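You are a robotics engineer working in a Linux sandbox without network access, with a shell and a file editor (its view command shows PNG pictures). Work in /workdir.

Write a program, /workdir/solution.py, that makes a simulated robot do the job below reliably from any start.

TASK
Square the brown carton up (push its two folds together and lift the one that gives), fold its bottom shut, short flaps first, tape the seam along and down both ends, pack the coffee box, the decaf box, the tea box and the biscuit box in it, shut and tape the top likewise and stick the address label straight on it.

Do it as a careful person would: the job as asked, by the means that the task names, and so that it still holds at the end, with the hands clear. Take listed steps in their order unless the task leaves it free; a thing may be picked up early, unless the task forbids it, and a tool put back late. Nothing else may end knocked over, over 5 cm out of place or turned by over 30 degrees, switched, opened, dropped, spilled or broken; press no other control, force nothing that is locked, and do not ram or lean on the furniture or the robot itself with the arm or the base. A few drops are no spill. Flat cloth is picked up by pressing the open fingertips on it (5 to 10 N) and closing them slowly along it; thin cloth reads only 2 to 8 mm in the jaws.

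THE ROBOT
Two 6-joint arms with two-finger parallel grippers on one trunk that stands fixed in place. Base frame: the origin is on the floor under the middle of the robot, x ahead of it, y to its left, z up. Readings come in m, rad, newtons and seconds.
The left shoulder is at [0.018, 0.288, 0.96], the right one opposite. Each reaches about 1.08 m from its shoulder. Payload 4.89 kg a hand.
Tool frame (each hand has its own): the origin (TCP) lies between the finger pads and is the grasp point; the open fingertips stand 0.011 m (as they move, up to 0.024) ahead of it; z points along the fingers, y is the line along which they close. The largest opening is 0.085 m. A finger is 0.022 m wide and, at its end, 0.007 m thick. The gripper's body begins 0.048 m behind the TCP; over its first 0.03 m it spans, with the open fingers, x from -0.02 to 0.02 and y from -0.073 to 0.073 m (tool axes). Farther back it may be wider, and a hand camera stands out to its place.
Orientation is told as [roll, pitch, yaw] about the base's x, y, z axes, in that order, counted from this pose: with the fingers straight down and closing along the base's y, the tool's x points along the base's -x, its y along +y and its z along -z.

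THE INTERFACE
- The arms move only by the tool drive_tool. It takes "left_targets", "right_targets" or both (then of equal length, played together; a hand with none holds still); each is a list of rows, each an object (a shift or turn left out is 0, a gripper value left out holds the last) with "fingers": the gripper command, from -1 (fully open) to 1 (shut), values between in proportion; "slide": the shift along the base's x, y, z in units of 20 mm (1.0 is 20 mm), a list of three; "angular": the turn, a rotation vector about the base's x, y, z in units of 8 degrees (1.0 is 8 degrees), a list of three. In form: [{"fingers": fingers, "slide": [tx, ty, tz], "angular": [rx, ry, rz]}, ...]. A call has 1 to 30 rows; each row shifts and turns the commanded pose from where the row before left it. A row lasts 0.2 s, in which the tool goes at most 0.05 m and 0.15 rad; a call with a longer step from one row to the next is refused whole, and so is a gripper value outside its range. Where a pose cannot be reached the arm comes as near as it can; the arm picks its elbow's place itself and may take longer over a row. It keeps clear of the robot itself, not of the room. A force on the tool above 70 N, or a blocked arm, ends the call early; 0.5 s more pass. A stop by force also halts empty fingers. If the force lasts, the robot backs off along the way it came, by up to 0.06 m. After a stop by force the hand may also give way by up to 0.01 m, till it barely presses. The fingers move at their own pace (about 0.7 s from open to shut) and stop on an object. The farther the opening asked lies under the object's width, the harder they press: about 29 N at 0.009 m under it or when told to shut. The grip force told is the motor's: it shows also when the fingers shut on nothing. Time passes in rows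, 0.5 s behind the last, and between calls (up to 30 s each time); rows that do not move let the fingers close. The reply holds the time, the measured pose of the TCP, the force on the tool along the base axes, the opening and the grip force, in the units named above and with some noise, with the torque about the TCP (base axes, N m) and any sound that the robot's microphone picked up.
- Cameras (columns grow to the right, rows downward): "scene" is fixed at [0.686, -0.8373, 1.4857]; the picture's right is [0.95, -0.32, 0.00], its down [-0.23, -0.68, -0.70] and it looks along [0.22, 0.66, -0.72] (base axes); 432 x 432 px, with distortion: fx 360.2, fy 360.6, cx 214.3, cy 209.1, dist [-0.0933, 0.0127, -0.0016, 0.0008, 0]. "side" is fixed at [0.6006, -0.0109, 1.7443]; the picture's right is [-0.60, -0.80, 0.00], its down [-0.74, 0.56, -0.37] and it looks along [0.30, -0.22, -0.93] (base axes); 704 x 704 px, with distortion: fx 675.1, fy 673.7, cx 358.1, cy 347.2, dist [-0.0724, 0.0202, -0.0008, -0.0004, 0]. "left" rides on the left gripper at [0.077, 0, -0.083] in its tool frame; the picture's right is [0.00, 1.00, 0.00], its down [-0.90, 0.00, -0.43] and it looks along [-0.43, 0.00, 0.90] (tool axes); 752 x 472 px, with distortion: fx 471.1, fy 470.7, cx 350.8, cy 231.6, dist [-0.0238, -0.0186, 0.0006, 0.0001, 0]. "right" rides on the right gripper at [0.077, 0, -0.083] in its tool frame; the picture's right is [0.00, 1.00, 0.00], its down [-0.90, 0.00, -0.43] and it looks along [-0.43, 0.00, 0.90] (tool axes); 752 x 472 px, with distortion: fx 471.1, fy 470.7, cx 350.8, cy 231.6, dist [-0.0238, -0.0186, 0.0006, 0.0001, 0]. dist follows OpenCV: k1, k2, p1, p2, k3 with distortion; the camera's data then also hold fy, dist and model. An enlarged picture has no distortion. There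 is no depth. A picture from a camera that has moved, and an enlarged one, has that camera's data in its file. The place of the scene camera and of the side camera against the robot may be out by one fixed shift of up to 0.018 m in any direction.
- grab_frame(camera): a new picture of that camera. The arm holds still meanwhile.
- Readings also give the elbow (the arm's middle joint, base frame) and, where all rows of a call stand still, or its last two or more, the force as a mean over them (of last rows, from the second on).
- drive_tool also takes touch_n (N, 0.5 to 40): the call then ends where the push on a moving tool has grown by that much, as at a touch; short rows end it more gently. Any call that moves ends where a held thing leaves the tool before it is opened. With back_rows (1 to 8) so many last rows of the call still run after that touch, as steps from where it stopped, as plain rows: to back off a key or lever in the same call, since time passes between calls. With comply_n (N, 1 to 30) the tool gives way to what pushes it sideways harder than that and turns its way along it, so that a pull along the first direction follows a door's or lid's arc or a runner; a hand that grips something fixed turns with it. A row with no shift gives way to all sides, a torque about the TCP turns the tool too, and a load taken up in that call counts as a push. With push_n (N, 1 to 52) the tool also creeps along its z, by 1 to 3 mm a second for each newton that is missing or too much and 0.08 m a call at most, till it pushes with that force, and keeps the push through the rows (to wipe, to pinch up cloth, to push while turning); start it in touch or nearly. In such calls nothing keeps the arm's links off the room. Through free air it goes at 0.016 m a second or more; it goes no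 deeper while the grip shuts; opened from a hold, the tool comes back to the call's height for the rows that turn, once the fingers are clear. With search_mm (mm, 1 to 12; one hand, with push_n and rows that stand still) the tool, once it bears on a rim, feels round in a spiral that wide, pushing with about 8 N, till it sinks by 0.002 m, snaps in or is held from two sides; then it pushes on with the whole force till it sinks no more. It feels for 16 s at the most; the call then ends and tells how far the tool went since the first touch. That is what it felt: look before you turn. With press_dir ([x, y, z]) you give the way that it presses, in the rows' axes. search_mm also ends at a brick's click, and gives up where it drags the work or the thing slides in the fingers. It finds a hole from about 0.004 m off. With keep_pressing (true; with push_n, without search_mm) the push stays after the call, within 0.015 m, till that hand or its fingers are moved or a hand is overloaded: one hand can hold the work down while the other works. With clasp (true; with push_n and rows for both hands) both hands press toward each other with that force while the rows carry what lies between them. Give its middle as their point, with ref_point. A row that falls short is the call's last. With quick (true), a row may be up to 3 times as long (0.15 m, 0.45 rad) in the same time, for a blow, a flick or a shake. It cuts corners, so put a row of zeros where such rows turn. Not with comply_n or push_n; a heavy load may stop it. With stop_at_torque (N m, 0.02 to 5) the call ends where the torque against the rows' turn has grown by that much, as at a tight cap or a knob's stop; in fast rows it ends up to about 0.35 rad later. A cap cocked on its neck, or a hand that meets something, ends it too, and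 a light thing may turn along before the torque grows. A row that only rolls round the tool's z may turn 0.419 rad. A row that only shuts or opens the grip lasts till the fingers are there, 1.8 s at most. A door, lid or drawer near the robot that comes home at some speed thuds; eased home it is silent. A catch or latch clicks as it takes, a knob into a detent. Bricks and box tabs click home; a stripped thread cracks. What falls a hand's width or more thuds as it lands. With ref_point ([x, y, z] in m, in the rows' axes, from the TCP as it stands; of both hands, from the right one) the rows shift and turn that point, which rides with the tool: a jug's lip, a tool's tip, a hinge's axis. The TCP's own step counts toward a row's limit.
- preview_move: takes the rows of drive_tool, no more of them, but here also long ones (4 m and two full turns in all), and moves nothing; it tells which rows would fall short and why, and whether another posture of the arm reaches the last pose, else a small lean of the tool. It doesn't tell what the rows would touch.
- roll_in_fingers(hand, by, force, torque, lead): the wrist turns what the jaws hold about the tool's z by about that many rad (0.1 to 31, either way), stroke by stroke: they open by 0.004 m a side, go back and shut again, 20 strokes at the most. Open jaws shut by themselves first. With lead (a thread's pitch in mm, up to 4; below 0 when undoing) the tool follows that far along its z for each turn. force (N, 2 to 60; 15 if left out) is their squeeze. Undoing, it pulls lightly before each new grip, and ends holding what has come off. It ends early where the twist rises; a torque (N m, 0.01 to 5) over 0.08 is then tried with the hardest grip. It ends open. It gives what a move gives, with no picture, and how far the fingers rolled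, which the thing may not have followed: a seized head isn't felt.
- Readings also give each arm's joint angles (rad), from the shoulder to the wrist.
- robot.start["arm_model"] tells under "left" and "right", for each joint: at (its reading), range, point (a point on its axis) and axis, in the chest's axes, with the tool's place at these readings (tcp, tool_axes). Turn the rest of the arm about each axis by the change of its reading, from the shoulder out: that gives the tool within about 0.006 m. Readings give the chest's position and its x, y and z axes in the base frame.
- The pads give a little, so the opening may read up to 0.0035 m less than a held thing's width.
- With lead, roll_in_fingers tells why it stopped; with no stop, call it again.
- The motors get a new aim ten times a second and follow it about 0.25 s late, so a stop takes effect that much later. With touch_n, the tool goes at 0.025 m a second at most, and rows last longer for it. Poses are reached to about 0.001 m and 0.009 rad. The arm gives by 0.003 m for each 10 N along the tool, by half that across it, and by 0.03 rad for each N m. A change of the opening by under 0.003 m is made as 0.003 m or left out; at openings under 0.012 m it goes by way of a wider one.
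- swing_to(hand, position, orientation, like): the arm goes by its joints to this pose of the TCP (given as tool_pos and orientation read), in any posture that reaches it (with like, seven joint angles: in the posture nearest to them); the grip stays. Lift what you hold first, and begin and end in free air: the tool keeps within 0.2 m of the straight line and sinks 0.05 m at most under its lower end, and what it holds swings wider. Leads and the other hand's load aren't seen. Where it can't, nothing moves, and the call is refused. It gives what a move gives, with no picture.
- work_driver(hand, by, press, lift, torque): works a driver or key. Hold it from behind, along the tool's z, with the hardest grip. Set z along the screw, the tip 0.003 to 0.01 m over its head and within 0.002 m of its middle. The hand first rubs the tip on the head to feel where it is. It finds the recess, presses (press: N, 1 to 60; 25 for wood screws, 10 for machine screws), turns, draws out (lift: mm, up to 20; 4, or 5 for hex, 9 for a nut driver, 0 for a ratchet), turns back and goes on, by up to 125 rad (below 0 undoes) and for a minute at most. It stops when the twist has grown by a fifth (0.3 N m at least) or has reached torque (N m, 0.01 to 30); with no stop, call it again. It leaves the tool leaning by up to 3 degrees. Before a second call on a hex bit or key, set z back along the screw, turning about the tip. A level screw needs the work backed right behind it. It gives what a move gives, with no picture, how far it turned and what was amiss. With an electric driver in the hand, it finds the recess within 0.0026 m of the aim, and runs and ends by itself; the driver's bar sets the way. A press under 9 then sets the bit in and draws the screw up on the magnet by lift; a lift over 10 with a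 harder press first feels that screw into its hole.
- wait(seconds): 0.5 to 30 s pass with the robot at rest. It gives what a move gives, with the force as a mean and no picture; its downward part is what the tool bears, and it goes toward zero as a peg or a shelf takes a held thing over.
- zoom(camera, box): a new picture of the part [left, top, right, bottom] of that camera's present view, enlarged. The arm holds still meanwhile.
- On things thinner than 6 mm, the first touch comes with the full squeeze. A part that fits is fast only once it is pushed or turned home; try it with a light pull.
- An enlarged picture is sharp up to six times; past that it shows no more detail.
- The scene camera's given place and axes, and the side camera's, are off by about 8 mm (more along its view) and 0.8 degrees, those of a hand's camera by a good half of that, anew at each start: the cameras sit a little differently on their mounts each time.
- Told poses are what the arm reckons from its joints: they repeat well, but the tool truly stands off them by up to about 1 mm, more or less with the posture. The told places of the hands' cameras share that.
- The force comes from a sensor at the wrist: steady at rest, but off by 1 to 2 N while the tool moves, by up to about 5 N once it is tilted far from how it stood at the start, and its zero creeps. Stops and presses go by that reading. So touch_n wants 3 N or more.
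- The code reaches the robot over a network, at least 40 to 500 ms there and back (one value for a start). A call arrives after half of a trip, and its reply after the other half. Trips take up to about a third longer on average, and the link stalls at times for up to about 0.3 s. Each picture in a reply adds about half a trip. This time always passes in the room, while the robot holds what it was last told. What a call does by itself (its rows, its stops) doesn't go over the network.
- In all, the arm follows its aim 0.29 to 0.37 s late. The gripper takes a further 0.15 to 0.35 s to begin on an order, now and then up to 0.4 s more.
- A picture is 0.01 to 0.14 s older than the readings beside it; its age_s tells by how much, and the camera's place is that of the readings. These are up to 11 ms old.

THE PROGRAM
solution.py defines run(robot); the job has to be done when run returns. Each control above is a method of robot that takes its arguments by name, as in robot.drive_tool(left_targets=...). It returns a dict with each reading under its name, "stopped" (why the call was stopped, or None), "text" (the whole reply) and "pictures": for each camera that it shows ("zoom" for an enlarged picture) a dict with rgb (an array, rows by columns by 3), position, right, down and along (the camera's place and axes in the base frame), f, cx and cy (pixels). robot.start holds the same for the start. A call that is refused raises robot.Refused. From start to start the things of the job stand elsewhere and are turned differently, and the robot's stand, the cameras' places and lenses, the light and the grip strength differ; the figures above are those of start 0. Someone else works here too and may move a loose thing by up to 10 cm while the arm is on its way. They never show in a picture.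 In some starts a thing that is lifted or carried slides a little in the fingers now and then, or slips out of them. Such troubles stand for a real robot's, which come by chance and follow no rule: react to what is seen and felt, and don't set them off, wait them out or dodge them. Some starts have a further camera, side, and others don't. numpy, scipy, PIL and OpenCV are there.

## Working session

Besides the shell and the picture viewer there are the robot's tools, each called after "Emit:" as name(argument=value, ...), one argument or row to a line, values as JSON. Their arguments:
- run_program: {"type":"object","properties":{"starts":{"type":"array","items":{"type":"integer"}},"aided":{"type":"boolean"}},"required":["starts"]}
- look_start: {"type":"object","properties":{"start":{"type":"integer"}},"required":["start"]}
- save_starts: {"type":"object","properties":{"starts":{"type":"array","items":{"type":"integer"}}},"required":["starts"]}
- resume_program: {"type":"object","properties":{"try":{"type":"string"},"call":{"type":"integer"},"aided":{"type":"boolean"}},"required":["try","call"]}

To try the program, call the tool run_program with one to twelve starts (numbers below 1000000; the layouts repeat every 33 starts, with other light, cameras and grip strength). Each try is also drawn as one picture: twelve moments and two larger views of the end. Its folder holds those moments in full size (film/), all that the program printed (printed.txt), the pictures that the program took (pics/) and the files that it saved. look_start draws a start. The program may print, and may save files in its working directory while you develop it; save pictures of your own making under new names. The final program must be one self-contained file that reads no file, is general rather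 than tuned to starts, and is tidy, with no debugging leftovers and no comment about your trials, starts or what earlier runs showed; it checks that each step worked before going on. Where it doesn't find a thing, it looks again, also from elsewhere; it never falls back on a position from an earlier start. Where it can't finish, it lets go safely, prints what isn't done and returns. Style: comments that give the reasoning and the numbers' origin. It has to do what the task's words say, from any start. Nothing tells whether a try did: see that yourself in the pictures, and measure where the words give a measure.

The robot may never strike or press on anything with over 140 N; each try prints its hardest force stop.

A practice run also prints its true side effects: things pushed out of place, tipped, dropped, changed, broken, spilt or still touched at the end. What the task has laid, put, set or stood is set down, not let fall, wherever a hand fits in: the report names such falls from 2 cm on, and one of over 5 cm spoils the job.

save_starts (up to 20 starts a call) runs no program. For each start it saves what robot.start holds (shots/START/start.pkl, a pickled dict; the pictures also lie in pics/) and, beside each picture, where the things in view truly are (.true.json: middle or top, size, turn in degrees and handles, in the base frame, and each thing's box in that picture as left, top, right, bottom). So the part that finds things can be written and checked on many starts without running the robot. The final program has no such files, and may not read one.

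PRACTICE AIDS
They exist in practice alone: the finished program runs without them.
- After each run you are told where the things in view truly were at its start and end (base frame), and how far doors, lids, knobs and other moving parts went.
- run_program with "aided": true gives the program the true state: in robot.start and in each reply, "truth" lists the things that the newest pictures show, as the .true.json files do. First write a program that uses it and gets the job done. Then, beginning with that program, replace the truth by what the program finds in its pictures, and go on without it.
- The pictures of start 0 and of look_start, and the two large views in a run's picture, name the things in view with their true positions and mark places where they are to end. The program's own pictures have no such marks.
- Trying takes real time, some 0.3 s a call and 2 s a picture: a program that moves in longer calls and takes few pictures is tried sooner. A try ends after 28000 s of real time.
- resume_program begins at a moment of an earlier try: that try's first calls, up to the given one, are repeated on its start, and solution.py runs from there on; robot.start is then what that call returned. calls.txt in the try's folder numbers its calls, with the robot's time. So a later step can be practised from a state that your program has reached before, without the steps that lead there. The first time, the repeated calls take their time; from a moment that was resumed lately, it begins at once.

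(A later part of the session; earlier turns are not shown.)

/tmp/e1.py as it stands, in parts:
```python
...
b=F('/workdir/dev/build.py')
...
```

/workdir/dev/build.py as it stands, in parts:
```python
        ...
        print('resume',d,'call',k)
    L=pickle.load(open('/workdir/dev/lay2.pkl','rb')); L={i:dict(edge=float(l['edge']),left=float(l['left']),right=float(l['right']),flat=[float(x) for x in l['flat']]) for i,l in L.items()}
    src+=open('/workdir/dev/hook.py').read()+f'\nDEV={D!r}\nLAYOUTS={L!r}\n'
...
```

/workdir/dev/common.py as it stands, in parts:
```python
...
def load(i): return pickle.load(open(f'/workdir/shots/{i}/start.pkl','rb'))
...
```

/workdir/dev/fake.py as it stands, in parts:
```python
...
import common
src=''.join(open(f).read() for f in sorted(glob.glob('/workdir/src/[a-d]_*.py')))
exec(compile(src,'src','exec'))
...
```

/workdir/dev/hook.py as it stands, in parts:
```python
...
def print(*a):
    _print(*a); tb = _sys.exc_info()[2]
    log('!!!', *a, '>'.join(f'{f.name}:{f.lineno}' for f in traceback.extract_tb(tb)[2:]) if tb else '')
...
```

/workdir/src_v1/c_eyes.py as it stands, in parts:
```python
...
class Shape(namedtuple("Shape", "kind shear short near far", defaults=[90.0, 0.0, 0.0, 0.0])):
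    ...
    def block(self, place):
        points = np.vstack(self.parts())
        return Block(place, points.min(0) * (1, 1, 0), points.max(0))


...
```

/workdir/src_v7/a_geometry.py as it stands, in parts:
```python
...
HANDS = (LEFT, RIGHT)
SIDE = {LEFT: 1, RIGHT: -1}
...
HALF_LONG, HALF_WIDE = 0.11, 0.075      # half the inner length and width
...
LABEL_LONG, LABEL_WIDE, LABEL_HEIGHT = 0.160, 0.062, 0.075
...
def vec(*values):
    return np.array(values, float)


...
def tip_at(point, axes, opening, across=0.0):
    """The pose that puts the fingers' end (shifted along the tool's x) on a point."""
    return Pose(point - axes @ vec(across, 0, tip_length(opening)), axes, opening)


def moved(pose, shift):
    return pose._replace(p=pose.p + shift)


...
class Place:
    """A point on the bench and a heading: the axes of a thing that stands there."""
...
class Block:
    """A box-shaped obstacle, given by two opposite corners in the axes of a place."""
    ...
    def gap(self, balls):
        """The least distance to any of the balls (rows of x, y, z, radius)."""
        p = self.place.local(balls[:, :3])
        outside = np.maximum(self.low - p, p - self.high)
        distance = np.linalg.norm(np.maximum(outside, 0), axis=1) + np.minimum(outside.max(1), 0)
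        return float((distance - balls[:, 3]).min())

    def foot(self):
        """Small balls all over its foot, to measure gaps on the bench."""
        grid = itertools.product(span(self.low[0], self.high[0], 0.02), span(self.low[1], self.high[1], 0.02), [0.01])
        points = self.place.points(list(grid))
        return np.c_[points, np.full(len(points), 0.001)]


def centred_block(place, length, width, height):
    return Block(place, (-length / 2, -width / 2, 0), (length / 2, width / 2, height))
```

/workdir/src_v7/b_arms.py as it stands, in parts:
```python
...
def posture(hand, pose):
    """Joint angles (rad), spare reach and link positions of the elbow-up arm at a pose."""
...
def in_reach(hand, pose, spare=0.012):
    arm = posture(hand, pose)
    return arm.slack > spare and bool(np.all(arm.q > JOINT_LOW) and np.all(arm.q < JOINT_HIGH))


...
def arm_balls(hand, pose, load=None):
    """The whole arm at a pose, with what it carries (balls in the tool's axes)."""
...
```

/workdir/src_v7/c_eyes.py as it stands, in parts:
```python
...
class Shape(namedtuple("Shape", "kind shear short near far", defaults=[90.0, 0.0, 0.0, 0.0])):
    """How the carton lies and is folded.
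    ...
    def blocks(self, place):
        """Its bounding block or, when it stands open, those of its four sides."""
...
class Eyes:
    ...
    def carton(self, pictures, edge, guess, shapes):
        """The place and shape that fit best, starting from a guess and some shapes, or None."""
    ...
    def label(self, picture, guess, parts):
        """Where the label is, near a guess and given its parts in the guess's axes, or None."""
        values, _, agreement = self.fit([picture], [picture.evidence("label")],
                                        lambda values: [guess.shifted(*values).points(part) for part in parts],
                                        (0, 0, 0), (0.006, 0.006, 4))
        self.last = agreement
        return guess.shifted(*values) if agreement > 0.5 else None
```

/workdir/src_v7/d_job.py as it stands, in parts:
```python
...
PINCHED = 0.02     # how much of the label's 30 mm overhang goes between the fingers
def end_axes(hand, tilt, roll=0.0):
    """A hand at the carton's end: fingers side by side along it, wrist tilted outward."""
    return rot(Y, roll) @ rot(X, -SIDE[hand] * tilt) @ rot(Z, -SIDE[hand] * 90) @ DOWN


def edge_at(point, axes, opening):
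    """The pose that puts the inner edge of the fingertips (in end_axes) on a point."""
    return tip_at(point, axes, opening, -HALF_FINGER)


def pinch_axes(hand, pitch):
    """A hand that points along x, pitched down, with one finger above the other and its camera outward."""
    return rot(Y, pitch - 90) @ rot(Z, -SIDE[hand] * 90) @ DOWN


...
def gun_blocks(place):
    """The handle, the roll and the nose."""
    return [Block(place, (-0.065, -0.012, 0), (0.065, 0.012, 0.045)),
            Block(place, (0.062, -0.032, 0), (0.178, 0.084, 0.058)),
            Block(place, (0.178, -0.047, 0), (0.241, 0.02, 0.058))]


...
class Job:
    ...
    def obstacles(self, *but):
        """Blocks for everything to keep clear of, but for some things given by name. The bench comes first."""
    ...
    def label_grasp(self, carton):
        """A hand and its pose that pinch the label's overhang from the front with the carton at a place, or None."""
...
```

```bash
cd /workdir && cat > /tmp/t1.py <<'EOF'
import sys,glob,pickle; sys.path.insert(0,'/workdir/dev')
import common
src=''.join(open(f).read() for f in sorted(glob.glob('/workdir/src/[a-d]_*.py')))
exec(compile(src,'src','exec'))
LAY=pickle.load(open('/workdir/dev/lay2.pkl','rb')); L=LAY[5]; print(L)
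job=Job.__new__(Job); job.boxes={}
job.bench=Block(Place((L['edge'],0,0.74),0),(0,L['right'],-0.04),(0.8,L['left'],0))
job.gun=Place((*L['gun'][:2],0.74),L['gun'][2]); job.label=Place((0.916,0.122,0.74),9)
job.carton=Place((0.637,-0.094,0.74),21); job.shape=Shape("upright",90,90,90,90)
print(job.label_grasp(job.carton))
names=['bench','gun','gun','gun','sheet','sheet','wall']+['carton']*9
for shift in np.arange(-0.24,0.3,0.04):
    goal=Place(job.carton.origin+Y*shift,job.carton.yaw)
    fingers=centred_block(goal,0.16,0.4,0.1).foot()
    print(round(shift,2), job.label_grasp(goal) is not None, round(min(block.gap(fingers) for block in gun_blocks(job.gun)),3), all(in_reach(hand, goal.pose(edge_at(vec(0, SIDE[hand] * y, 0.08), end_axes(hand, 33, -38), 0.0))) for hand in HANDS for y in (HALF_LONG, HALF_LONG + 0.055)))
around=job.obstacles("feeder","carton")+job.shape.blocks(job.carton)
for pitch,hand in itertools.product((25,32,39,46),HANDS):
    axes=pinch_axes(hand,pitch)
    pose=job.label.pose(tip_at(vec(PINCHED-LABEL_LONG/2,0,LABEL_HEIGHT),axes,0.0))._replace(w=0.03)
    for back in (0,0.04):
        p=moved(pose,-job.label.axes[:,0]*back); k=posture(hand,p)
        print(pitch,hand,back,'reach',in_reach(hand,p),in_reach(hand,moved(pose,Z*0.1)),np.round(k.q,2),round(k.slack,3),[round(b.gap(arm_balls(hand,p)),3) for b in around])
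EOF
python3 /tmp/t1.py; sed -n 1,120p src/c_eyes.py
```

```text
{'edge': 0.532, 'left': 0.468, 'right': -0.8320000000000001, 'flat': (0.718859799244614, -0.12944096137309916, -7.0), 'coffee': (0.634, 0.326, 51.0), 'decaf': (0.732, 0.151, 6.0), 'tea': (0.612, 0.12, 166.0), 'biscuit': (0.751, 0.304, 29.0), 'label': (0.916, 0.122, 9.0), 'gun': (0.767, -0.498, 24.099999999999994)}
('left', Pose(p=array([0.83516559, 0.10919709, 0.8251851 ]), R=array([[-1.56434465e-01,  4.17415130e-01,  8.95149634e-01],
       [ 9.87688341e-01,  6.61120617e-02,  1.41777774e-01],
       [-2.01240755e-16,  9.06307787e-01, -4.22618262e-01]]), w=0.03))
-0.24 True -0.011 True
-0.2 True 0.022 True
-0.16 True 0.011 True
-0.12 True 0.023 True
-0.08 True 0.06 True
-0.04 True 0.096 True
0.0 True 0.133 True
0.04 True 0.169 True
0.08 False 0.206 True
0.12 False 0.242 True
0.16 False 0.279 True
0.2 False 0.316 True
0.24 False 0.353 True
0.28 False 0.391 True
25 left 0 reach True True [ 0.35  1.07  1.47  3.62  2.02 -1.34] 0.21 [0.031, 0.508, 0.414, 0.476, 0.068, 0.128, 0.883, 0.028]
25 left 0.04 reach True True [ 0.38  1.03  1.57  3.68  2.05 -1.32] 0.24 [0.032, 0.508, 0.423, 0.486, 0.107, 0.167, 0.877, 0.015]
25 right 0 reach True True [ 0.54  1.23  1.09  3.42  1.92 -1.4 ] 0.118 [0.03, 0.377, 0.304, 0.381, 0.068, 0.128, 0.499, -0.077]
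25 right 0.04 reach True True [ 0.57  1.16  1.24  3.5   1.94 -1.39] 0.151 [0.03, 0.387, 0.315, 0.401, 0.107, 0.167, 0.497, -0.077]
32 left 0 reach True True [ 0.34  1.01  1.48  3.45  1.98 -1.29] 0.214 [0.056, 0.51, 0.415, 0.476, 0.065, 0.125, 0.885, 0.042]
32 left 0.04 reach True True [ 0.37  0.97  1.59  3.5   2.01 -1.27] 0.246 [0.056, 0.51, 0.423, 0.486, 0.105, 0.165, 0.879, 0.029]
32 right 0 reach True True [ 0.54  1.17  1.1   3.25  1.89 -1.36] 0.12 [0.056, 0.378, 0.305, 0.38, 0.065, 0.125, 0.5, -0.042]
32 right 0.04 reach True True [ 0.56  1.11  1.25  3.33  1.91 -1.35] 0.155 [0.056, 0.387, 0.315, 0.399, 0.105, 0.165, 0.498, -0.042]
39 left 0 reach True True [ 0.32  0.95  1.48  3.26  1.94 -1.25] 0.213 [0.058, 0.513, 0.416, 0.476, 0.063, 0.123, 0.888, 0.06]
39 left 0.04 reach True True [ 0.35  0.91  1.59  3.32  1.96 -1.23] 0.245 [0.058, 0.512, 0.424, 0.486, 0.102, 0.162, 0.881, 0.042]
39 right 0 reach True True [ 0.53  1.13  1.09  3.07  1.86 -1.33] 0.117 [0.058, 0.381, 0.308, 0.38, 0.063, 0.123, 0.5, -0.008]
39 right 0.04 reach True True [ 0.55  1.06  1.24  3.15  1.87 -1.32] 0.152 [0.058, 0.389, 0.317, 0.398, 0.102, 0.162, 0.499, -0.008]
46 left 0 reach True True [ 0.31  0.91  1.45  3.08  1.89 -1.22] 0.206 [0.061, 0.516, 0.418, 0.476, 0.06, 0.12, 0.891, 0.078]
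46 left 0.04 reach True True [ 0.34  0.86  1.57  3.13  1.91 -1.2 ] 0.238 [0.061, 0.514, 0.424, 0.486, 0.1, 0.16, 0.885, 0.046]
46 right 0 reach True True [ 0.52  1.1   1.04  2.88  1.82 -1.31] 0.108 [0.061, 0.385, 0.313, 0.381, 0.06, 0.12, 0.501, 0.024]
46 right 0.04 reach True True [ 0.54  1.03  1.2   2.96  1.83 -1.29] 0.143 [0.061, 0.393, 0.321, 0.398, 0.1, 0.16, 0.5, 0.025]


# ---------------------------------------------------------------- seeing

BENCH_GUESS = 0.74  # an ordinary bench's height, until it has been felt
SEEN = 0.55  # a thing counts as seen from this agreement on; wrong fits stay below it, right ones reach 0.7 to 0.95
CAMERA = vec(0.077, 0, -0.083)  # on the hand, in the tool's axes
CAMERA_AXES = np.c_[(0, 1, 0), (-0.9021, 0, -0.4315), (-0.4315, 0, 0.9021)]  # right, down, along

# Hue (middle, half range) and the chroma from which it counts, both against the bench's grey.
COLOURS = {"coffee": (-30, 19, 0.2), "decaf": (85, 32, 0.14), "tea": (36, 14, 0.3), "biscuit": (200, 35, 0.16),
           "carton": (10, 11, 0.38), "gun": (-32, 19, 0.55), "tape": (2, 22, 0.72), "gun and tape": (-15, 35, 1.15)}


def camera_pose(eye, target, spin=0.0):
    """The pose of an open hand whose camera stands at eye and looks at target."""
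    along = unit(target - eye)
    right = rot(Z, spin) @ Y
    right = unit(right - along * (right @ along))
    axes = Rotation.from_matrix(np.c_[right, np.cross(along, right), along] @ CAMERA_AXES.T).as_matrix()
    return Pose(eye - axes @ CAMERA, axes, OPEN)


def ramp(value, low, high):
    return np.clip((value - low) / (high - low), 0, 1)


def corners(xs, ys, zs):
    return np.array(list(itertools.product(xs, ys, zs)), float)


class Shape(namedtuple("Shape", "kind shear short near far", defaults=[90.0, 0.0, 0.0, 0.0])):
    """How the carton lies and is folded.

    kind: "flat", "tube" (lying open), "inverted" (standing on its top flaps), "lying" (with the
    bottom shut and facing away) or "upright". shear is the angle between its walls; short, near
    and far tell how far the upper flaps of a standing carton are folded in.
    """

    @property
    def middle(self):
        """The height of the middle of the walls."""
        return {"flat": 0.0055, "inverted": HALF_TUBE, "upright": HALF_SHUT}.get(self.kind, HALF_WIDE * sin(self.shear) + CARD)

    def parts(self):
        """The corners of its convex parts, in its own axes."""
        if self.kind == "flat":
            return [corners((-HALF_TUBE, HALF_TUBE), (-HALF_FLAT, HALF_FLAT), (0.001, 0.01))]
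        wide, long, skew = HALF_WIDE * sin(self.shear) + CARD, HALF_LONG + CARD, HALF_WIDE * cos(self.shear)
        if self.kind in ("tube", "lying"):
            back = HALF_TUBE if self.kind == "tube" else HALF_SHUT
            return [np.vstack([corners((-HALF_TUBE, back), (-long - s * skew, long - s * skew), [wide + s * wide]) for s in (-1, 1)])]
        ends = {s: (-long - s * skew, long - s * skew) for s in (-1, 1)}
        parts = [np.vstack([corners([s * wide], ends[s], (0, self.middle + LONG_HINGE)) for s in ends])]
        for s, angle in ((-1, self.near), (1, self.far)):
            parts.append(np.vstack([corners([s * (HALF_WIDE * sin(self.shear) + CARD * cos(angle) - r * sin(angle))],
                                            np.add(ends[s], (CARD, -CARD)),
                                            [self.middle + LONG_HINGE + CARD * sin(angle) + r * cos(angle)]) for r in (0, FLAP)]))
        for end in (0, 1):
            inward = 1 - 2 * end
            parts.append(np.array([(s * (wide - 2 * CARD), ends[s][end] + inward * r * sin(self.short),
                                    self.middle + SHORT_HINGE + r * cos(self.short)) for s in ends for r in (0, FLAP)]))
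        return parts

    def blocks(self, place):
        """Its bounding block or, when it stands open, those of its four sides."""
        points = np.vstack(self.parts())
        low, high = points.min(0) * (1, 1, 0), points.max(0)
        if self.kind != "upright" or self.near or self.far:
            return [Block(place, low, high)]
        return [Block(place, low + inward * (high - low - CARD), high) for inward in (X, Y)] + [
            Block(place, low, high - inward * (high - low - CARD)) for inward in (X, Y)]

    def foldings(self):
        """What it may look like: a long flap stands open, has sprung halfway back or is taped down."""
        if self.kind not in ("inverted", "upright"):
            return [self]
        return [self._replace(short=88 if near else 0, near=near, far=far) for near in (0, 48) for far in (0, 48)] + [
            Shape(self.kind, 90, 90, 90, 90)]


def box_parts(size, base=0.0):
    length, width, height = size
    return [corners((-length / 2, length / 2), (-width / 2, width / 2), (base, base + height))]


def wheel(middle, radius, zs):
    return np.array([middle + (radius * cos(a), radius * sin(a), z) for a in range(0, 360, 20) for z in zs])


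HANDLE = corners((-0.065, 0.063), (-HANDLE_WIDTH / 2, HANDLE_WIDTH / 2), (0.015, 0.043))
ROLL = wheel(GUN_HUB, 0.056, (-0.024, 0.024))
# The convex parts of each thing that show its colour; of the gun, the red handle and hub.
PARTS = {"gun": [HANDLE, wheel(GUN_HUB, 0.036, [0.027])], "carton": Shape("flat").parts(),
         "label": box_parts((LABEL_LONG, LABEL_WIDE, 0), LABEL_HEIGHT), **{name: box_parts(BOXES[name]) for name in BOXES}}
# A gun that has fallen comes to rest in one of these ways: turned so far about its handle, and pitched.
GUN_LIES = {"flat": (0, 0), "upturned": (180, 0), "on its roll": (-90, -22), "on its roller": (90, 7)}


def gun_parts(lie):
    """The handle, the roll, the tape on its way to the roller and the steel plate, as they lie on the bench."""
    tape = np.array([(x, y, z) for x, y in ((0.165, -0.028), (0.226, -0.046)) for z in (0.005, 0.053)])
    plate = np.array([(0.045, -0.017, 0), (0.045, 0.038, 0), (0.153, 0.039, 0), (0.23, -0.037, 0)])
    roll, pitch = GUN_LIES[lie]
    parts = [(part - Z * GUN_HUB[2]) @ (rot(Y, pitch) @ rot(X, roll)).T for part in (HANDLE, ROLL, tape, plate)]
    return [part - Z * np.vstack(parts)[:, 2].min() for part in parts]


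def climb(score, start, steps, halvings=5):
    """The best values near start, found by trying a step each way, with ever smaller steps."""
    best, steps = np.array(start, float), np.array(steps, float)
    top = score(best)
    for _ in range(halvings + 1):
        for _ in range(25):
            before = best
            for step in np.diag(steps):
                for trial in (best + step, best - step):
                    value = score(trial)
                    if value > top:
                        best, top = trial, value
```

```bash
cd /workdir && ls runs/060_start335/pics | grep png | tail -24 | tr '\n' ' '; cat dev/mont.py | head -40; cat dev/hook.py
```

```text
399_left.png 401_right.png 403_left.png 406_right.png 408_left.png 410_left.png 415_left.png 417_right.png 419_left.png 424_left.png 427_right.png 429_left.png 434_left.png 436_right.png 438_left.png 443_left.png 445_right.png 448_left.png 453_left.png 455_right.png 457_left.png 462_left.png 464_right.png 466_left.png import sys,glob,cv2,numpy as np,os
# usage: mont.py run cols cell [filter...]  -> /workdir/m.png
run=sys.argv[1]
if run=='last': run=sorted(glob.glob('/workdir/runs/*'),key=os.path.getmtime)[-1]
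elif not os.path.isdir(run): run=glob.glob(f'/workdir/runs/{run}*')[0]
cols=int(sys.argv[2]); cell=int(sys.argv[3]); flt=sys.argv[4:]
fs=[f for f in sorted(glob.glob(run+'/pics/*.png')) if not os.path.basename(f).startswith('000')]
if flt==['film']: fs=sorted(glob.glob(run+'/film/*.png'))
elif flt:
    def ok(f):
        b=os.path.basename(f); n=int(b.split('_')[0])
        for x in flt:
            if '-' in x:
                a,c=x.split('-')
                if int(a)<=n<=int(c): return True
            elif x.isdigit():
                if int(x)==n: return True
            elif x in b: return True
        return False
    fs=[f for f in fs if ok(f)]
ims=[cv2.imread(f) for f in fs]
ch=int(cell*max(i.shape[0]/i.shape[1] for i in ims))
out=[]
for f,im in zip(fs,ims):
    k=min(cell/im.shape[1],ch/im.shape[0]); im=cv2.resize(im,None,fx=k,fy=k,interpolation=cv2.INTER_AREA if k<1 else cv2.INTER_CUBIC)
    c=np.zeros((ch,cell,3),np.uint8); c[:im.shape[0],:im.shape[1]]=im[:ch,:cell]
    cv2.putText(c,os.path.basename(f)[:-4],(4,16),0,0.55,(0,255,255),2); out.append(c)
while len(out)%cols: out.append(out[0]*0)
cv2.imwrite('/workdir/m.png',np.vstack([np.hstack(out[i:i+cols]) for i in range(0,len(out),cols)]))
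print(run,len(fs))


# ================================================================ DEVELOPMENT HOOK
import pickle, base64, traceback, time as _time
np.set_printoptions(precision=3, suppress=True, linewidth=200)
def log(*a):
    with open('log.txt', 'a') as f: f.write(' '.join(map(str, a)) + '\n')
def _mm(v): return '[' + ' '.join(f'{x*1000:.0f}' for x in v) + ']'
def _pl(p): return 'None' if p is None else f'({p.origin[0]:.3f} {p.origin[1]:.3f} {p.yaw:.1f})'
Place.__repr__ = _pl
import sys as _sys, types as _types
_m = _sys.modules['sol'] = _types.ModuleType('sol')
for _c in [v for v in list(globals().values()) if isinstance(v, type) and v.__module__ == __name__]:
    _c.__module__ = 'sol'; setattr(_m, _c.__name__, _c)
class Spy:
    def __init__(s, r, n0):
        s.r, s.n, s.start, s.Refused, s.job, s.truths = r, n0, r.start, r.Refused, None, {}
        s.truth = {t['name']: t for t in r.start.get('truth', [])}
    def __getattr__(s, name):
        def call(**kw):
            out = getattr(s.r, name)(**kw); s.n += 1
            st = [f for f in traceback.extract_stack()[:-1] if f.name not in ('run', '_send', 'follow', 'go', 'shift', 'call', '<module>', 'snap', 'picture', 'dev_steps', '<listcomp>', 'f', 'work', 'attempt', '<lambda>') and f.filename.endswith('solution.py')]
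            where = '>'.join(f.name[:10] for f in st[-2:]) + (f':{st[-1].lineno}' if st else '')
            if out.get('pictures'):
                s.truth = {t['name']: t for t in out.get('truth', [])}
                s.truths[s.n] = dict(truth=s.truth, where=where, job=state(s.job), cam=kw.get('camera'))
                pickle.dump(s.truths, open('truths.pkl', 'wb'))
                log(f'[{s.n}] PIC {kw.get("camera")} {where}')
            elif name == 'drive_tool':
                o = f'[{s.n}] t{out["t"]:.0f} {where}'
                for h in HANDS:
                    if f'{h}_targets' in kw or h in s.job.arms.pressing:
                        p = np.array(out[f'{h}_tool_pos']); aim = s.job.arms.aim[h].p + 0.02 * sum((np.array(r['slide']) for r in kw.get(f'{h}_targets', [])), np.zeros(3))
                        o += f' {h[0].upper()}{_mm(p)}e{_mm(p - aim)}F[' + ' '.join(f'{x:.0f}' for x in out[f'{h}_wrist_force']) + f']w{out[h + "_gripper_width"]*1000:.1f}'
                        if s.job.arms.load[h] is not None: o += 'T[' + ' '.join(f'{x*100:.0f}' for x in out[f'{h}_ft_torque']) + ']'
                extra = [l[:160 if 'reach' in l else 60].replace('the force on the tool changed by as much as was asked', 'TOUCH') for l in out['text'].split('\n') if not l.startswith(('t:', 'left_', 'right_', 'chest', 'stops so far', 'truth', 'left joints', 'right joints'))]
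                extra = ['TOUCH' if 'force on the tool changed' in l else l for l in extra]
                log(o + (' >> ' + '; '.join(extra) if extra else ''))
            return out
        return call
def state(job):
    return pickle.dumps(dict(job={k: v for k, v in vars(job).items() if k not in ('arms', 'eyes') and not callable(v)}, arms={k: v for k, v in vars(job.arms).items() if k not in ('robot', 'reply') and not callable(v)},
                             eyes={k: v for k, v in vars(job.eyes).items() if k not in ('robot',)}))
def angles(T):
    return ' '.join(''.join(w[0] if w != 'back' else 'k' for w in n.split()[2:]) + f"={t['now']:.0f}" for n, t in sorted(T.items()) if 'now' in t)
def true_place(name, T):
    if name == 'carton':
        c = T.get('brown carton')
        return c and Place((*c['centre'][:2], 0.74), c['yaw'] + 90).shifted(y=-0.075)
    if name == 'gun':
        c = T.get('red tape gun')
        return c and Place((*c['centre'][:2], 0.74), c['yaw']).shifted(-0.0855, -0.017)
    c = T.get('address label' if name == 'label' else name + ' box')
    return c and Place((*c['centre'][:2], 0.74), c['yaw'] + (90 if name == 'label' else 0))
def true_carton(T, guess):
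    c = T.get('brown carton')
    if not c: return None
    a = [t['now'] if 'back' not in n else 180 - t['now'] for n, t in T.items() if n.endswith('wall') and 'now' in t]
    a = a[0] if a else 90
    yaw = guess.yaw + wrap(c['yaw'] + 90 - guess.yaw, 180)
    P = Place((*c['centre'][:2], 0.74), yaw); z = c['centre'][2] - 0.74
    if z < 0.01 or z > 0.14: return P.shifted(y=-0.075 * cos(a))
    return P.shifted((1 if z > 0.09 else -1) * (0.075 * sin(a) + 0.0017), -0.075 * cos(a))
def _err(p, t, period=180): return 'None' if p is None else '?' if t is None else 'err %.0f,%.0f,%.1f' % (*(p.origin - t.origin)[:2] * 1000, wrap(p.yaw - t.yaw, period))
_Eyes = Eyes
class LogEyes(_Eyes):
    def picture(s, *a):
        p = _Eyes.picture(s, *a); p.truth = dict(s.robot.truth); return p
    def _T(s, pics): return {k: v for p in pics for k, v in p.truth.items()}
    def calibrate(s, p):
        n = _Eyes.calibrate(s, p); log('   calibrate', n, {h: (_mm(m[:3]), np.degrees(m[3:]).round(2)) for h, m in s.mounts.items()}); return n
    def bench(s, p):
        b = _Eyes.bench(s, p); log('   bench', b and (b.place, b.low, b.high)); return b
    def find(s, name, pics, area, parts=None):
        p, ag = _Eyes.find(s, name, pics, area, parts); log('   find', name, p, _err(p, true_place(name, s._T(pics))), round(ag, 2), '' if parts is None else _mm(parts[0].max(0) * (2, 2, 1))); return p, ag
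    def carton(s, pics, edge, guess, shapes):
        T = s._T(pics); r = _Eyes.carton(s, pics, edge, guess, shapes); t = true_carton(T, guess)
        log('   carton', guess, '->', r and f'{r[0]} {r[1][0]} {np.round(r[1][1:])} {_err(r[0], t)}', np.round(s.last, 2), angles(T)); return r
    def gun(s, pics, area):
        r = _Eyes.gun(s, pics, area); log('   gun', r, r and _err(r[0], true_place('gun', s._T(pics)), 360), s.last); return r
    def gun_grasp(s, pic, pose):
        r = _Eyes.gun_grasp(s, pic, pose); log('   gun_grasp', r is not None, s.last); return r
    def taped(s, pics, place, top):
        r = _Eyes.taped(s, pics, place, top); log('   taped', r, np.round(s.last, 2)); return r
    def label(s, pic, guess, parts):
        r = _Eyes.label(s, pic, guess, parts); t = pic.truth.get('address label')
        log('   label', r and (_mm(guess.local(r.origin)), round(r.yaw - guess.yaw, 1)), round(s.last, 2), 'true', t and (_mm(guess.local(t['centre'])), round(wrap(t['yaw'] - guess.yaw, 180), 1))); return r
_print = print
def print(*a):
    _print(*a); tb = _sys.exc_info()[2]
    log('!!!', *a, '>'.join(f'{f.name}:{f.lineno}' for f in traceback.extract_tb(tb)[2:]) if tb else '')
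def dev_steps(job, spy, first, last):
    import os
    def wrapped(k, name, step):
        def f():
            if not os.path.exists(f'state_{k}.pkl'):
                log(f'=== step {k} {name} at call {spy.n} cpu {_time.process_time():.0f} real {_time.time() - spy.t0:.0f}'); open(f'state_{k}.pkl', 'wb').write(state(job))
            step()
            if k == last: log(f'=== step {k + 1} END at call {spy.n}'); open(f'state_{k + 1}.pkl', 'wb').write(state(job))
        return name, f
    spy.t0 = _time.time(); steps = [wrapped(k, *st) for k, st in enumerate(job.steps())][first:last + 1]
    job.__class__.steps = lambda s: steps
    job.work(); log(f'=== finished at call {spy.n} real {_time.time() - spy.t0:.0f}')
def run(robot):
    global Eyes
    Eyes = LogEyes
    spy = Spy(robot, DEV['call']); spy.job = job = Job(spy)
    if DEV['state']:
        st = pickle.loads(base64.b64decode(DEV['state']))
        vars(job).update(st['job']); vars(job.arms).update(st['arms']); vars(job.eyes).update(st['eyes'])
    try:
        if 'experiment' in globals(): experiment(job, spy)
        else: dev_steps(job, spy, DEV['first'], DEV['last'])
    except Exception:
        log(traceback.format_exc()[-900:])
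```

```bash
cd /workdir && python3 dev/mont.py 060_start335 3 500 399-419 && sed -n 120,330p src/c_eyes.py
```

```text
/workdir/runs/060_start335 9
                        best, top = trial, value
                        break
            if best is before:
                break
        steps /= 2
    return best, top


class Picture:
    """An undistorted picture of a hand camera, with its colours measured against the bench."""

    def __init__(self, hand, data, mount, pose, balls):
        """pose is that of the camera's hand, and balls stand for the other arm."""
        self.hand = hand
        self.lens = np.array([[data["f"], 0, data["cx"]], [0, data.get("fy", data["f"]), data["cy"]], [0, 0, 1]])
        self.rgb = cv2.undistort(data["rgb"], self.lens, np.asarray(data.get("dist", np.zeros(5)), float))
        self.told = np.asarray(data["position"], float), np.c_[data["right"], data["down"], data["along"]]
        self.remount(mount)
        inner, tip = pose.w / 2 - 0.003, tip_length(pose.w) + 0.003
        fingers = [corners((-x, x), (s * inner, s * outer), zs) @ pose.R.T + pose.p for s in (1, -1)
                   for x, outer, zs in ((0.014, inner + 0.015, (tip - 0.04, tip)), (0.022, 0.076, (-0.05, tip - 0.03)))]
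        clear = 1 - self.outline(fingers)
        for *centre, radius in balls:
            x, y, depth = (centre - self.position) @ self.axes
            if depth > radius + 0.012:
                size = data["f"] * (radius + 0.007) * math.hypot(x, y, depth) / depth ** 2
                cv2.circle(clear, tuple(map(int, self.project(centre))), int(size), 0, -1)
        self.clear = clear > 0
        red, green, blue = np.log(cv2.GaussianBlur(self.rgb.astype(np.float32), (0, 0), 0.9) + 8).transpose(2, 0, 1)
        shades = np.stack([red - blue, 2 * green - red - blue, (red + green + blue) / 3])
        grey = self.clear & (np.abs(shades[0] + 0.1) < 0.25) & (np.abs(shades[1]) < 0.2) & (shades[2] > 4.2)
        bench = np.median(shades[:, grey], axis=1) if grey.any() else vec(0, 0, 5)
        warm, green, self.light = shades - bench[:, None, None].astype(np.float32)
        self.hue, self.chroma = np.degrees(np.arctan2(green, warm)), np.hypot(warm, green)

    def remount(self, mount):
        """Correct the told place of the camera by a shift and a turn in its own axes."""
        position, axes = self.told
        self.position, self.axes = position + axes @ mount[:3], axes @ Rotation.from_rotvec(mount[3:]).as_matrix()

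    def project(self, points):
        seen = (np.asarray(points) - self.position) @ self.axes @ self.lens.T
        return seen[..., :2] / np.maximum(seen[..., 2:], 0.02)

    def rays(self, pixels):
        rays = np.c_[pixels, np.ones(len(pixels))] @ np.linalg.inv(self.lens).T @ self.axes.T
        return rays / np.linalg.norm(rays, axis=1, keepdims=True)

    def sample(self, image, grid):
        """The image's values at a grid of points; 0 where the picture does not show them."""
        return cv2.remap(image, self.project(grid).astype(np.float32), None, cv2.INTER_LINEAR)

    def outline(self, parts):
        mask = np.zeros(self.rgb.shape[:2], np.uint8)
        for part in parts:
            cv2.fillConvexPoly(mask, cv2.convexHull(np.round(self.project(part) * 16).astype(np.int32)), 1, shift=4)
        return mask

    def without(self, parts):
        """A copy in which what lies within an outline counts as hidden."""
        picture = copy.copy(self)
        picture.clear = self.clear & (self.outline(parts) == 0)
        return picture

    def white(self):
        top = max(0.25, np.percentile(self.light[self.clear], 99.7))
        return ramp(self.light, 0.4 * top, 0.7 * top) * ramp(self.chroma, 0.5, 0.35)

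    def beyond(self, point):
        """The pixels that look past a line along y, such as the bench's edge."""
        a, b, c = np.cross(point - self.position, Y) @ self.axes @ np.linalg.inv(self.lens)
        rows, columns = np.indices(self.clear.shape)
        return a * columns + b * rows + c > 0

    def evidence(self, name, white=0.8, edge=None):
        """For each pixel, from -1 to 1, how much it looks like the thing; 0 where it is hidden."""
        if name == "bench":
            like = ramp(self.chroma, 0.35, 0.22) * ramp(self.light, -0.75, -0.5)
        elif name == "label":
            like = cv2.morphologyEx(self.white(), cv2.MORPH_CLOSE, np.ones((5, 5)))
        else:
            hue, spread, chroma = COLOURS[name]
            if name == "carton":  # card looks yellower where its red is overexposed, and in deep shade
                spread = spread + 20 * np.maximum(ramp(self.rgb[..., 0], 235, 250), ramp(self.light, -0.9, -1.5)) * (self.hue > hue)
            like = ramp(self.chroma, 0.6 * chroma, 1.4 * chroma) * ramp(np.abs(wrap(self.hue - hue)), spread + 3, spread - 3)
            if name in BOXES:  # each has a white band, and its top can glare
                like = np.maximum(like, white * self.white())
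            elif name == "carton":  # the floor is as dark a brown as its inside, but only shows before the bench's edge
                like *= np.maximum(ramp(self.light, -1.3, -0.9), 0 if edge is None else self.beyond(edge))
        return ((2 * like - 1) * self.clear).astype(np.float32)


def level_grid(xs, ys, z):
    return np.stack([*np.meshgrid(xs, ys, indexing="ij"), np.full((len(xs), len(ys)), z)], axis=-1)


class Eyes:
    """Finds things by fitting their outlines to the colours in pictures of the hand cameras."""

    CELL = 0.004
    XS, YS = np.arange(0.3, 1.25, CELL), np.arange(-1.1, 0.75, CELL)  # all that the arms can reach

    def __init__(self, robot):
        self.robot, self.height = robot, BENCH_GUESS
        self.mounts = {hand: np.zeros(6) for hand in HANDS}

    def picture(self, hand, pose, balls):
        return Picture(hand, self.robot.grab_frame(camera=hand)["pictures"][hand], self.mounts[hand], pose, balls)

    def calibrate(self, pictures):
        """Find how the cameras really sit: rays to the same bit of print have to meet."""
        cell = 0.0008
        grid = level_grid(np.arange(0.5, 1.2, cell), np.arange(-0.5, 0.5, cell), self.height + 0.04)
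        sift, features = cv2.SIFT_create(contrastThreshold=0.02), []
        for picture in pictures:  # seen from straight above, the print looks alike in all of them
            seen = cv2.erode(picture.sample(picture.clear.astype(np.uint8), grid), np.ones((15, 15)))
            keys, looks = sift.detectAndCompute(picture.sample(cv2.cvtColor(picture.rgb, cv2.COLOR_RGB2GRAY), grid), seen)
            points = grid[0, 0] + np.array([(key.pt[1], key.pt[0], 0) for key in keys]).reshape(-1, 3) * cell
            features.append((picture, points, looks))
        pairs = []
        for (first, points, looks), (second, other_points, other_looks) in itertools.combinations(features, 2):
            if len(points) > 1 and len(other_points) > 1:
                matches = [(best.queryIdx, best.trainIdx) for best, rival in cv2.BFMatcher().knnMatch(looks, other_looks, 2)
                           if best.distance < 0.8 * rival.distance
                           and np.linalg.norm(points[best.queryIdx] - other_points[best.trainIdx]) < 0.08]
                if matches:
                    own, others = np.array(matches).T
                    pairs.append((first, first.project(points[own]), second, second.project(other_points[others])))

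        def misses(mounts):
            """By how many half millimetres the rays miss, and how far the mounts are off in usual errors."""
            self.mounts = dict(zip(HANDS, mounts.reshape(2, 6) * np.repeat((0.004, 0.007), 3)))
            for picture in pictures:
                picture.remount(self.mounts[picture.hand])
            gaps = []
            for first, pixels, second, other_pixels in pairs:
                across = np.cross(first.rays(pixels), second.rays(other_pixels))
                gaps.append(across @ (second.position - first.position) / (np.linalg.norm(across, axis=1) + 1e-6) / 0.0005)
            return np.concatenate([*gaps, mounts])

        mounts = np.zeros(12)
        for tolerance in (10, 3, 1):
            mounts = least_squares(misses, mounts, loss="cauchy", f_scale=tolerance).x
        return int(np.sum(np.abs(misses(mounts)[:-12]) < 2))

    def top_view(self, pictures, images, height):
        """The mean of some images over a level plane; 0 where none of them shows it."""
        grid = level_grid(self.XS, self.YS, self.height + height)
        views = sum(picture.sample(picture.clear.astype(np.float32), grid) for picture in pictures)
        return sum(picture.sample(image, grid) for picture, image in zip(pictures, images)) / np.maximum(views, 1)

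    def bench(self, pictures):
        """The bench as a block that stands on its near edge, or None."""
        view = self.top_view(pictures, [picture.evidence("bench") for picture in pictures], 0) > 0.3
        rows = view.mean(axis=1)
        edge = int(np.argmax(rows > 0.35 * rows.max()))
        columns = np.flatnonzero(view[edge + 2:edge + 60].mean(axis=0) > 0.4)
        if len(columns) < 100:
            return None
        return Block(Place((self.XS[edge], 0, self.height), 0), (0, self.YS[columns[0]], -0.04), (0.8, self.YS[columns[-1]], 0))

    def agreement(self, pictures, images, parts):
        """How well an outline is filled with its colour and how little spills over it, from -1 to 1."""
        inside, around = [], []
        for picture, image in zip(pictures, images):
            mask = picture.outline(parts)
            inside.append(image[(mask > 0) & picture.clear])
            around.append(image[(cv2.dilate(mask, np.ones((17, 17))) > cv2.dilate(mask, np.ones((5, 5)))) & picture.clear])
        inside, around = np.concatenate(inside), np.concatenate(around)
        return float(inside.mean() - around.mean()) / 2 if min(len(inside), len(around)) > 300 else -1.0

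    def gathered(self, pictures, images, parts):
        """The sum of the evidence within an outline."""
        masks = (picture.outline(parts) for picture in pictures)
        return sum(cv2.mean(image, mask)[0] * cv2.countNonZero(mask) for image, mask in zip(images, masks))

    def fit(self, pictures, images, model, start, steps):
        """The values for which a model's outlines gather the most evidence, and their agreement."""
        values, total = climb(lambda values: self.gathered(pictures, images, model(values)), start, steps)
        return values, total, self.agreement(pictures, images, model(values))

    def place(self, values):
        return Place((values[0], values[1], self.height), values[2])

    def find(self, name, pictures, area, parts=None):
        """Where a thing lies, with its middle over a block, and how well the pictures agree with that."""
        parts = parts or PARTS[name]
        view, shown = (self.top_view(pictures, images, parts[0][:, 2].max()) for images in (
            [picture.evidence(name, 0.6) for picture in pictures], [picture.clear.astype(np.float32) for picture in pictures]))
        reach = int(np.linalg.norm(np.vstack(parts)[:, :2], axis=1).max() / self.CELL) + 5
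        cells = area.place.local(level_grid(self.XS, self.YS, 0))[..., :2]
        allowed = np.all((cells > area.low[:2]) & (cells < area.high[:2]), axis=-1)
        yaws, matches = range(0, 360, 5) if name == "gun" else range(-90, 90, 5), []
        for yaw in yaws:
            foot = np.zeros((2 * reach + 1, 2 * reach + 1), np.uint8)
            for part in parts:
                cells = (part @ rot(Z, yaw).T)[:, 1::-1] / self.CELL + reach
                cv2.fillConvexPoly(foot, cv2.convexHull(np.round(cells).astype(np.int32)), 1)
            ring = cv2.dilate(foot, np.ones((7, 7))) - foot
            match, share = (cv2.filter2D(image, -1, kernel, borderType=cv2.BORDER_CONSTANT) for image, kernel in (
                (view, foot / foot.sum() - 0.7 * ring / ring.sum()), (shown, foot / foot.sum())))
            matches.append(match * (share > 0.65))  # any corner of the right colour fits an outline that is mostly hidden
        match, best_yaw = allowed * np.max(matches, axis=0), np.argmax(matches, axis=0)
        images, fits = [picture.evidence(name) for picture in pictures], []
        for _ in range(3):  # from above, the gun's hub can pass for the red box: try the runners-up too
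            row, column = np.unravel_index(match.argmax(), match.shape)
            values, _, agreement = self.fit(pictures, images, lambda values: [self.place(values).points(part) for part in parts],
                                            (self.XS[row], self.YS[column], yaws[best_yaw[row, column]]), (0.006, 0.006, 4))
            fits.append((self.place(values), agreement))
            cv2.circle(match, (int(column), int(row)), 12, 0, -1)
            if agreement > 0.8 or match.max() < 0.4:
```

View /workdir/m.png

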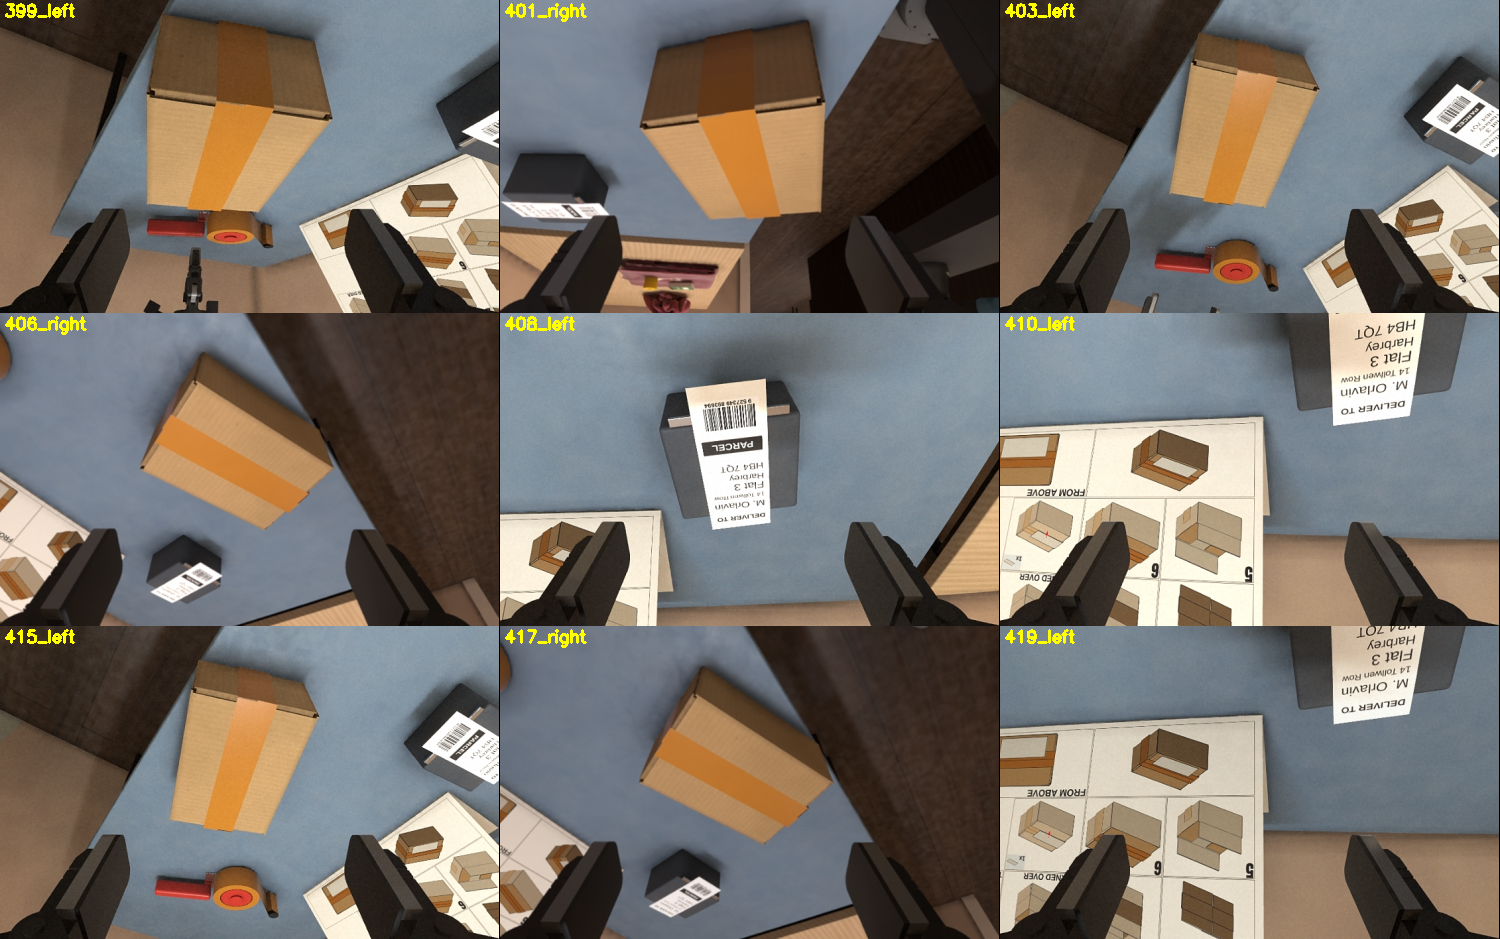

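```bash
cd /workdir && sed -n 330,420p src/c_eyes.py; cat dev/ld.py; cat dev/vis.py | head -60; cat runs/060_start335/pics/408_left.json
```

```text
            if agreement > 0.8 or match.max() < 0.4:
                break
        return max(fits, key=lambda fit: fit[1])

    def gun(self, pictures, area):
        """Where the gun lies and in which way, or None. The way that accounts for the most red and orange wins."""
        reds = [picture.evidence("gun") for picture in pictures]
        images = [np.maximum(red, picture.evidence("tape")) for picture, red in zip(pictures, reds)]

        def shown(values, parts):
            """The evidence within the gun's outline, but for what its plate hides."""
            *coloured, plate = map(self.place(values).points, parts)
            outward = np.cross(plate[1] - plate[0], plate[2] - plate[0])
            return np.concatenate([image[picture.clear & (picture.outline(coloured) > picture.outline(
                [plate] * int((picture.position - plate[0]) @ outward > 0)))] for picture, image in zip(pictures, images)])

        handle, fits = self.find("gun", pictures, area, [HANDLE])[0], []
        for lie, turn in itertools.product(GUN_LIES, (0, 180)):
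            parts = gun_parts(lie)
            values, total = climb(lambda values: shown(values, parts).sum(), (*handle.origin[:2], handle.yaw + turn), (0.012, 0.012, 6), 3)
            fits.append((total, total / max(len(shown(values, parts)), 1), values, lie))
        _, filled, values, lie = max(fits, key=lambda fit: fit[0])
        self.last = filled, [int(fit[0]) for fit in fits]
        if lie == "flat":  # the red alone has the sharper edges
            values = self.fit(pictures, reds, lambda values: list(map(self.place(values).points, PARTS["gun"])), values, (0.004, 0.004, 2))[0]
        return (self.place(values), lie) if filled > SEEN else None

    def carton(self, pictures, edge, guess, shapes):
        """The place and shape that fit best, starting from a guess and some shapes, or None."""
        images, fits = [picture.evidence("carton", edge=edge) for picture in pictures], []
        for shape in shapes:
            shear = [shape.shear] if shape.kind in ("tube", "inverted") and shape.near < 90 else []

            def sheared(values):
                return shape._replace(shear=float(np.clip(values[3], 10, 135))) if shear else shape

            values, _, agreement = self.fit(
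                pictures, images, lambda values: [self.place(values).points(part) for part in sheared(values).parts()],
                (*guess.origin[:2], guess.yaw, *shear), (0.012, 0.012, 4, 12)[:3 + len(shear)])
            fits.append((agreement, self.place(values), sheared(values)))
        agreement, place, shape = max(fits, key=lambda fit: fit[0])
        self.last = agreement
        return (place, shape) if agreement > SEEN else None

    def gun_grasp(self, picture, pose):
        """How a hand at a pose holds the gun, as its pose in the gun's axes, or None."""
        def grasp(values):
            return Pose(GUN_GRIP + (values[0], 0, values[1]), rot(Y, -values[2]) @ DOWN, 0.0)

        def fitted(name, parts, start, steps):
            return self.fit([picture], [picture.evidence(name)], lambda values: [
                (part - grasp(values).p) @ grasp(values).R @ pose.R.T + pose.p for part in parts], start, steps)

        # The roll and the handle together give the droop, and the handle's end the slide along it.
        values, _, agreement = max((fitted("gun and tape", [HANDLE, ROLL], (0, 0, droop), (0, 0.004, 4))
                                    for droop in (0, 12, 24)), key=lambda fit: fit[1])
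        values = fitted("gun", [HANDLE], values, (0.004, 0, 0))[0]
        self.last = values * (1000, 1000, 1), agreement
        return grasp(values) if agreement > SEEN else None

    def taped(self, pictures, place, top):
        """Whether tape lies along the seam and down both ends, given a picture of each end.

        Tape is redder than card by a tenth, or less blue where the red is overexposed. So the
        middle 24 mm of the strip's 48 are compared with the card on both sides of it.
        """
        across = np.r_[span(-0.012, 0.012, 0.002), span(-0.06, -0.04, 0.002), span(0.04, 0.06, 0.002)]
        middle = np.abs(across) < 0.02
        for picture in pictures:
            side = SIDE[picture.hand]
            stations = ([(side * y, top) for y in span(0, HALF_LONG - 0.012, 0.01)]
                        + [(side * (HALF_LONG + CARD), top - drop) for drop in (0.018, 0.026, 0.034)])
            grid = place.points([[(x, y, z) for x in across] for y, z in stations])
            red, green, blue = np.log(picture.sample(picture.rgb, grid) + 8.0).transpose(2, 0, 1)
            contrast = np.max([shade[:, middle].mean(axis=1) - shade[:, ~middle].mean(axis=1)
                               for shade in (red - green, (red - blue) / 3)], axis=0)
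            self.last = contrast
            if contrast.min() < 0.035:
                return False
        return True

    def label(self, picture, guess, parts):
        """Where the label is, near a guess and given its parts in the guess's axes, or None."""
        values, _, agreement = self.fit([picture], [picture.evidence("label")],
                                        lambda values: [guess.shifted(*values).points(part) for part in parts],
                                        (0, 0, 0), (0.006, 0.006, 4))
        self.last = agreement
        return guess.shifted(*values) if agreement > 0.5 else None
import glob,pickle,sys,types,numpy as np
src=''.join(open(f).read() for f in sorted(glob.glob('/workdir/src/[a-z]_*.py')))
sol=sys.modules['sol']=types.ModuleType('sol'); exec(compile(src,'sol','exec'),sol.__dict__)
globals().update({k:v for k,v in vars(sol).items() if not k.startswith('__')})
np.set_printoptions(precision=3,suppress=True,linewidth=200)
Place.__repr__=lambda p: f'({p.origin[0]:.3f} {p.origin[1]:.3f} {p.yaw:.1f})'
def job_at(run,call):
    T=pickle.load(open(glob.glob(f'/workdir/runs/{run}*')[0]+'/truths.pkl','rb'))
    st=pickle.loads(T[call]['job']); j=Job.__new__(Job); j.arms=Arms.__new__(Arms); j.eyes=Eyes.__new__(Eyes)
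    vars(j).update(st['job']); vars(j.arms).update(st['arms']); vars(j.eyes).update(st['eyes']); return j,T[call]['truth']
"""Offline use of the program's vision on a run's pictures."""
import sys,glob,types,time; sys.path.insert(0,'/workdir/dev')
import common, pickle
src=''.join(open(f).read() for f in sorted(glob.glob('/workdir/src/[a-z]_*.py')))
exec(compile(src+open('/workdir/dev/hook.py').read(),'src','exec'))
def pics_of(r,only=None):
    d=common.run(r); T=pickle.load(open(d+'/truths.pkl','rb')); files=[f for f in sorted(glob.glob(d+'/pics/*.png')) if not f.split('/')[-1].startswith('000')]
    out={}
    for (n,t),f in zip(T.items(),files):
        if t["cam"] not in HANDS or (only and not only(n,t)): continue
        try: st=pickle.loads(t['job'])
        except Exception:
            class U(pickle.Unpickler):
                def find_class(s,m,nm): return (lambda *a:a) and type('S',(),{'__new__':lambda c,*a:a}) if nm=='Shape' else super().find_class(m,nm)
            import io; st=U(io.BytesIO(t['job'])).load()
        A=st['arms']; h=OTHER[t['cam']]; balls=arm_balls(h,A['aim'][h])
        mount=st['eyes']['mounts'][t['cam']] if 'mounts' in st['eyes'] else np.zeros(6)
        p=Picture(t['cam'],common.loadpic(f),mount,A['aim'][t['cam']],balls); p.truth=t['truth']; p.where=t['where']; p.st=st; p.n=n; out[n]=p
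    return out
def overlay(p,parts,col=(255,0,255),im=None):
    im=p.rgb.copy() if im is None else im
    c,_=cv2.findContours(p.outline(parts),cv2.RETR_LIST,cv2.CHAIN_APPROX_NONE); cv2.drawContours(im,c,-1,col,1); return im
def grey(e): return np.repeat(((e+1)*127).astype(np.uint8)[...,None],3,2)
def tile(ims,cols,w):
    ims=[cv2.resize(i,(w,int(w*ims[0].shape[0]/ims[0].shape[1])),interpolation=cv2.INTER_AREA) for i in ims]; ims+=[ims[0]*0]*(-len(ims)%cols)
    common.save(np.vstack([np.hstack(ims[k:k+cols]) for k in range(0,len(ims),cols)]))
print=_print
def err(p,t,period=180): return 'None' if p is None else '?' if t is None else '%.1f,%.1f,%.1f'%(*(p.origin-t.origin)[:2]*1000,wrap(p.yaw-t.yaw,period))
{"position": [0.7467, 0.0963, 1.0395], "right": [-0.0563, 0.9957, 0.0733], "down": [0.8035, 0.0016, 0.5952], "along": [0.5926, 0.0924, -0.8002], "f": 471.1, "cx": 350.8, "cy": 231.6, "fy": 470.7, "dist": [-0.0238, -0.0186, 0.0006, 0.0001, 0], "model": "radial", "age_s": 0.02}
```

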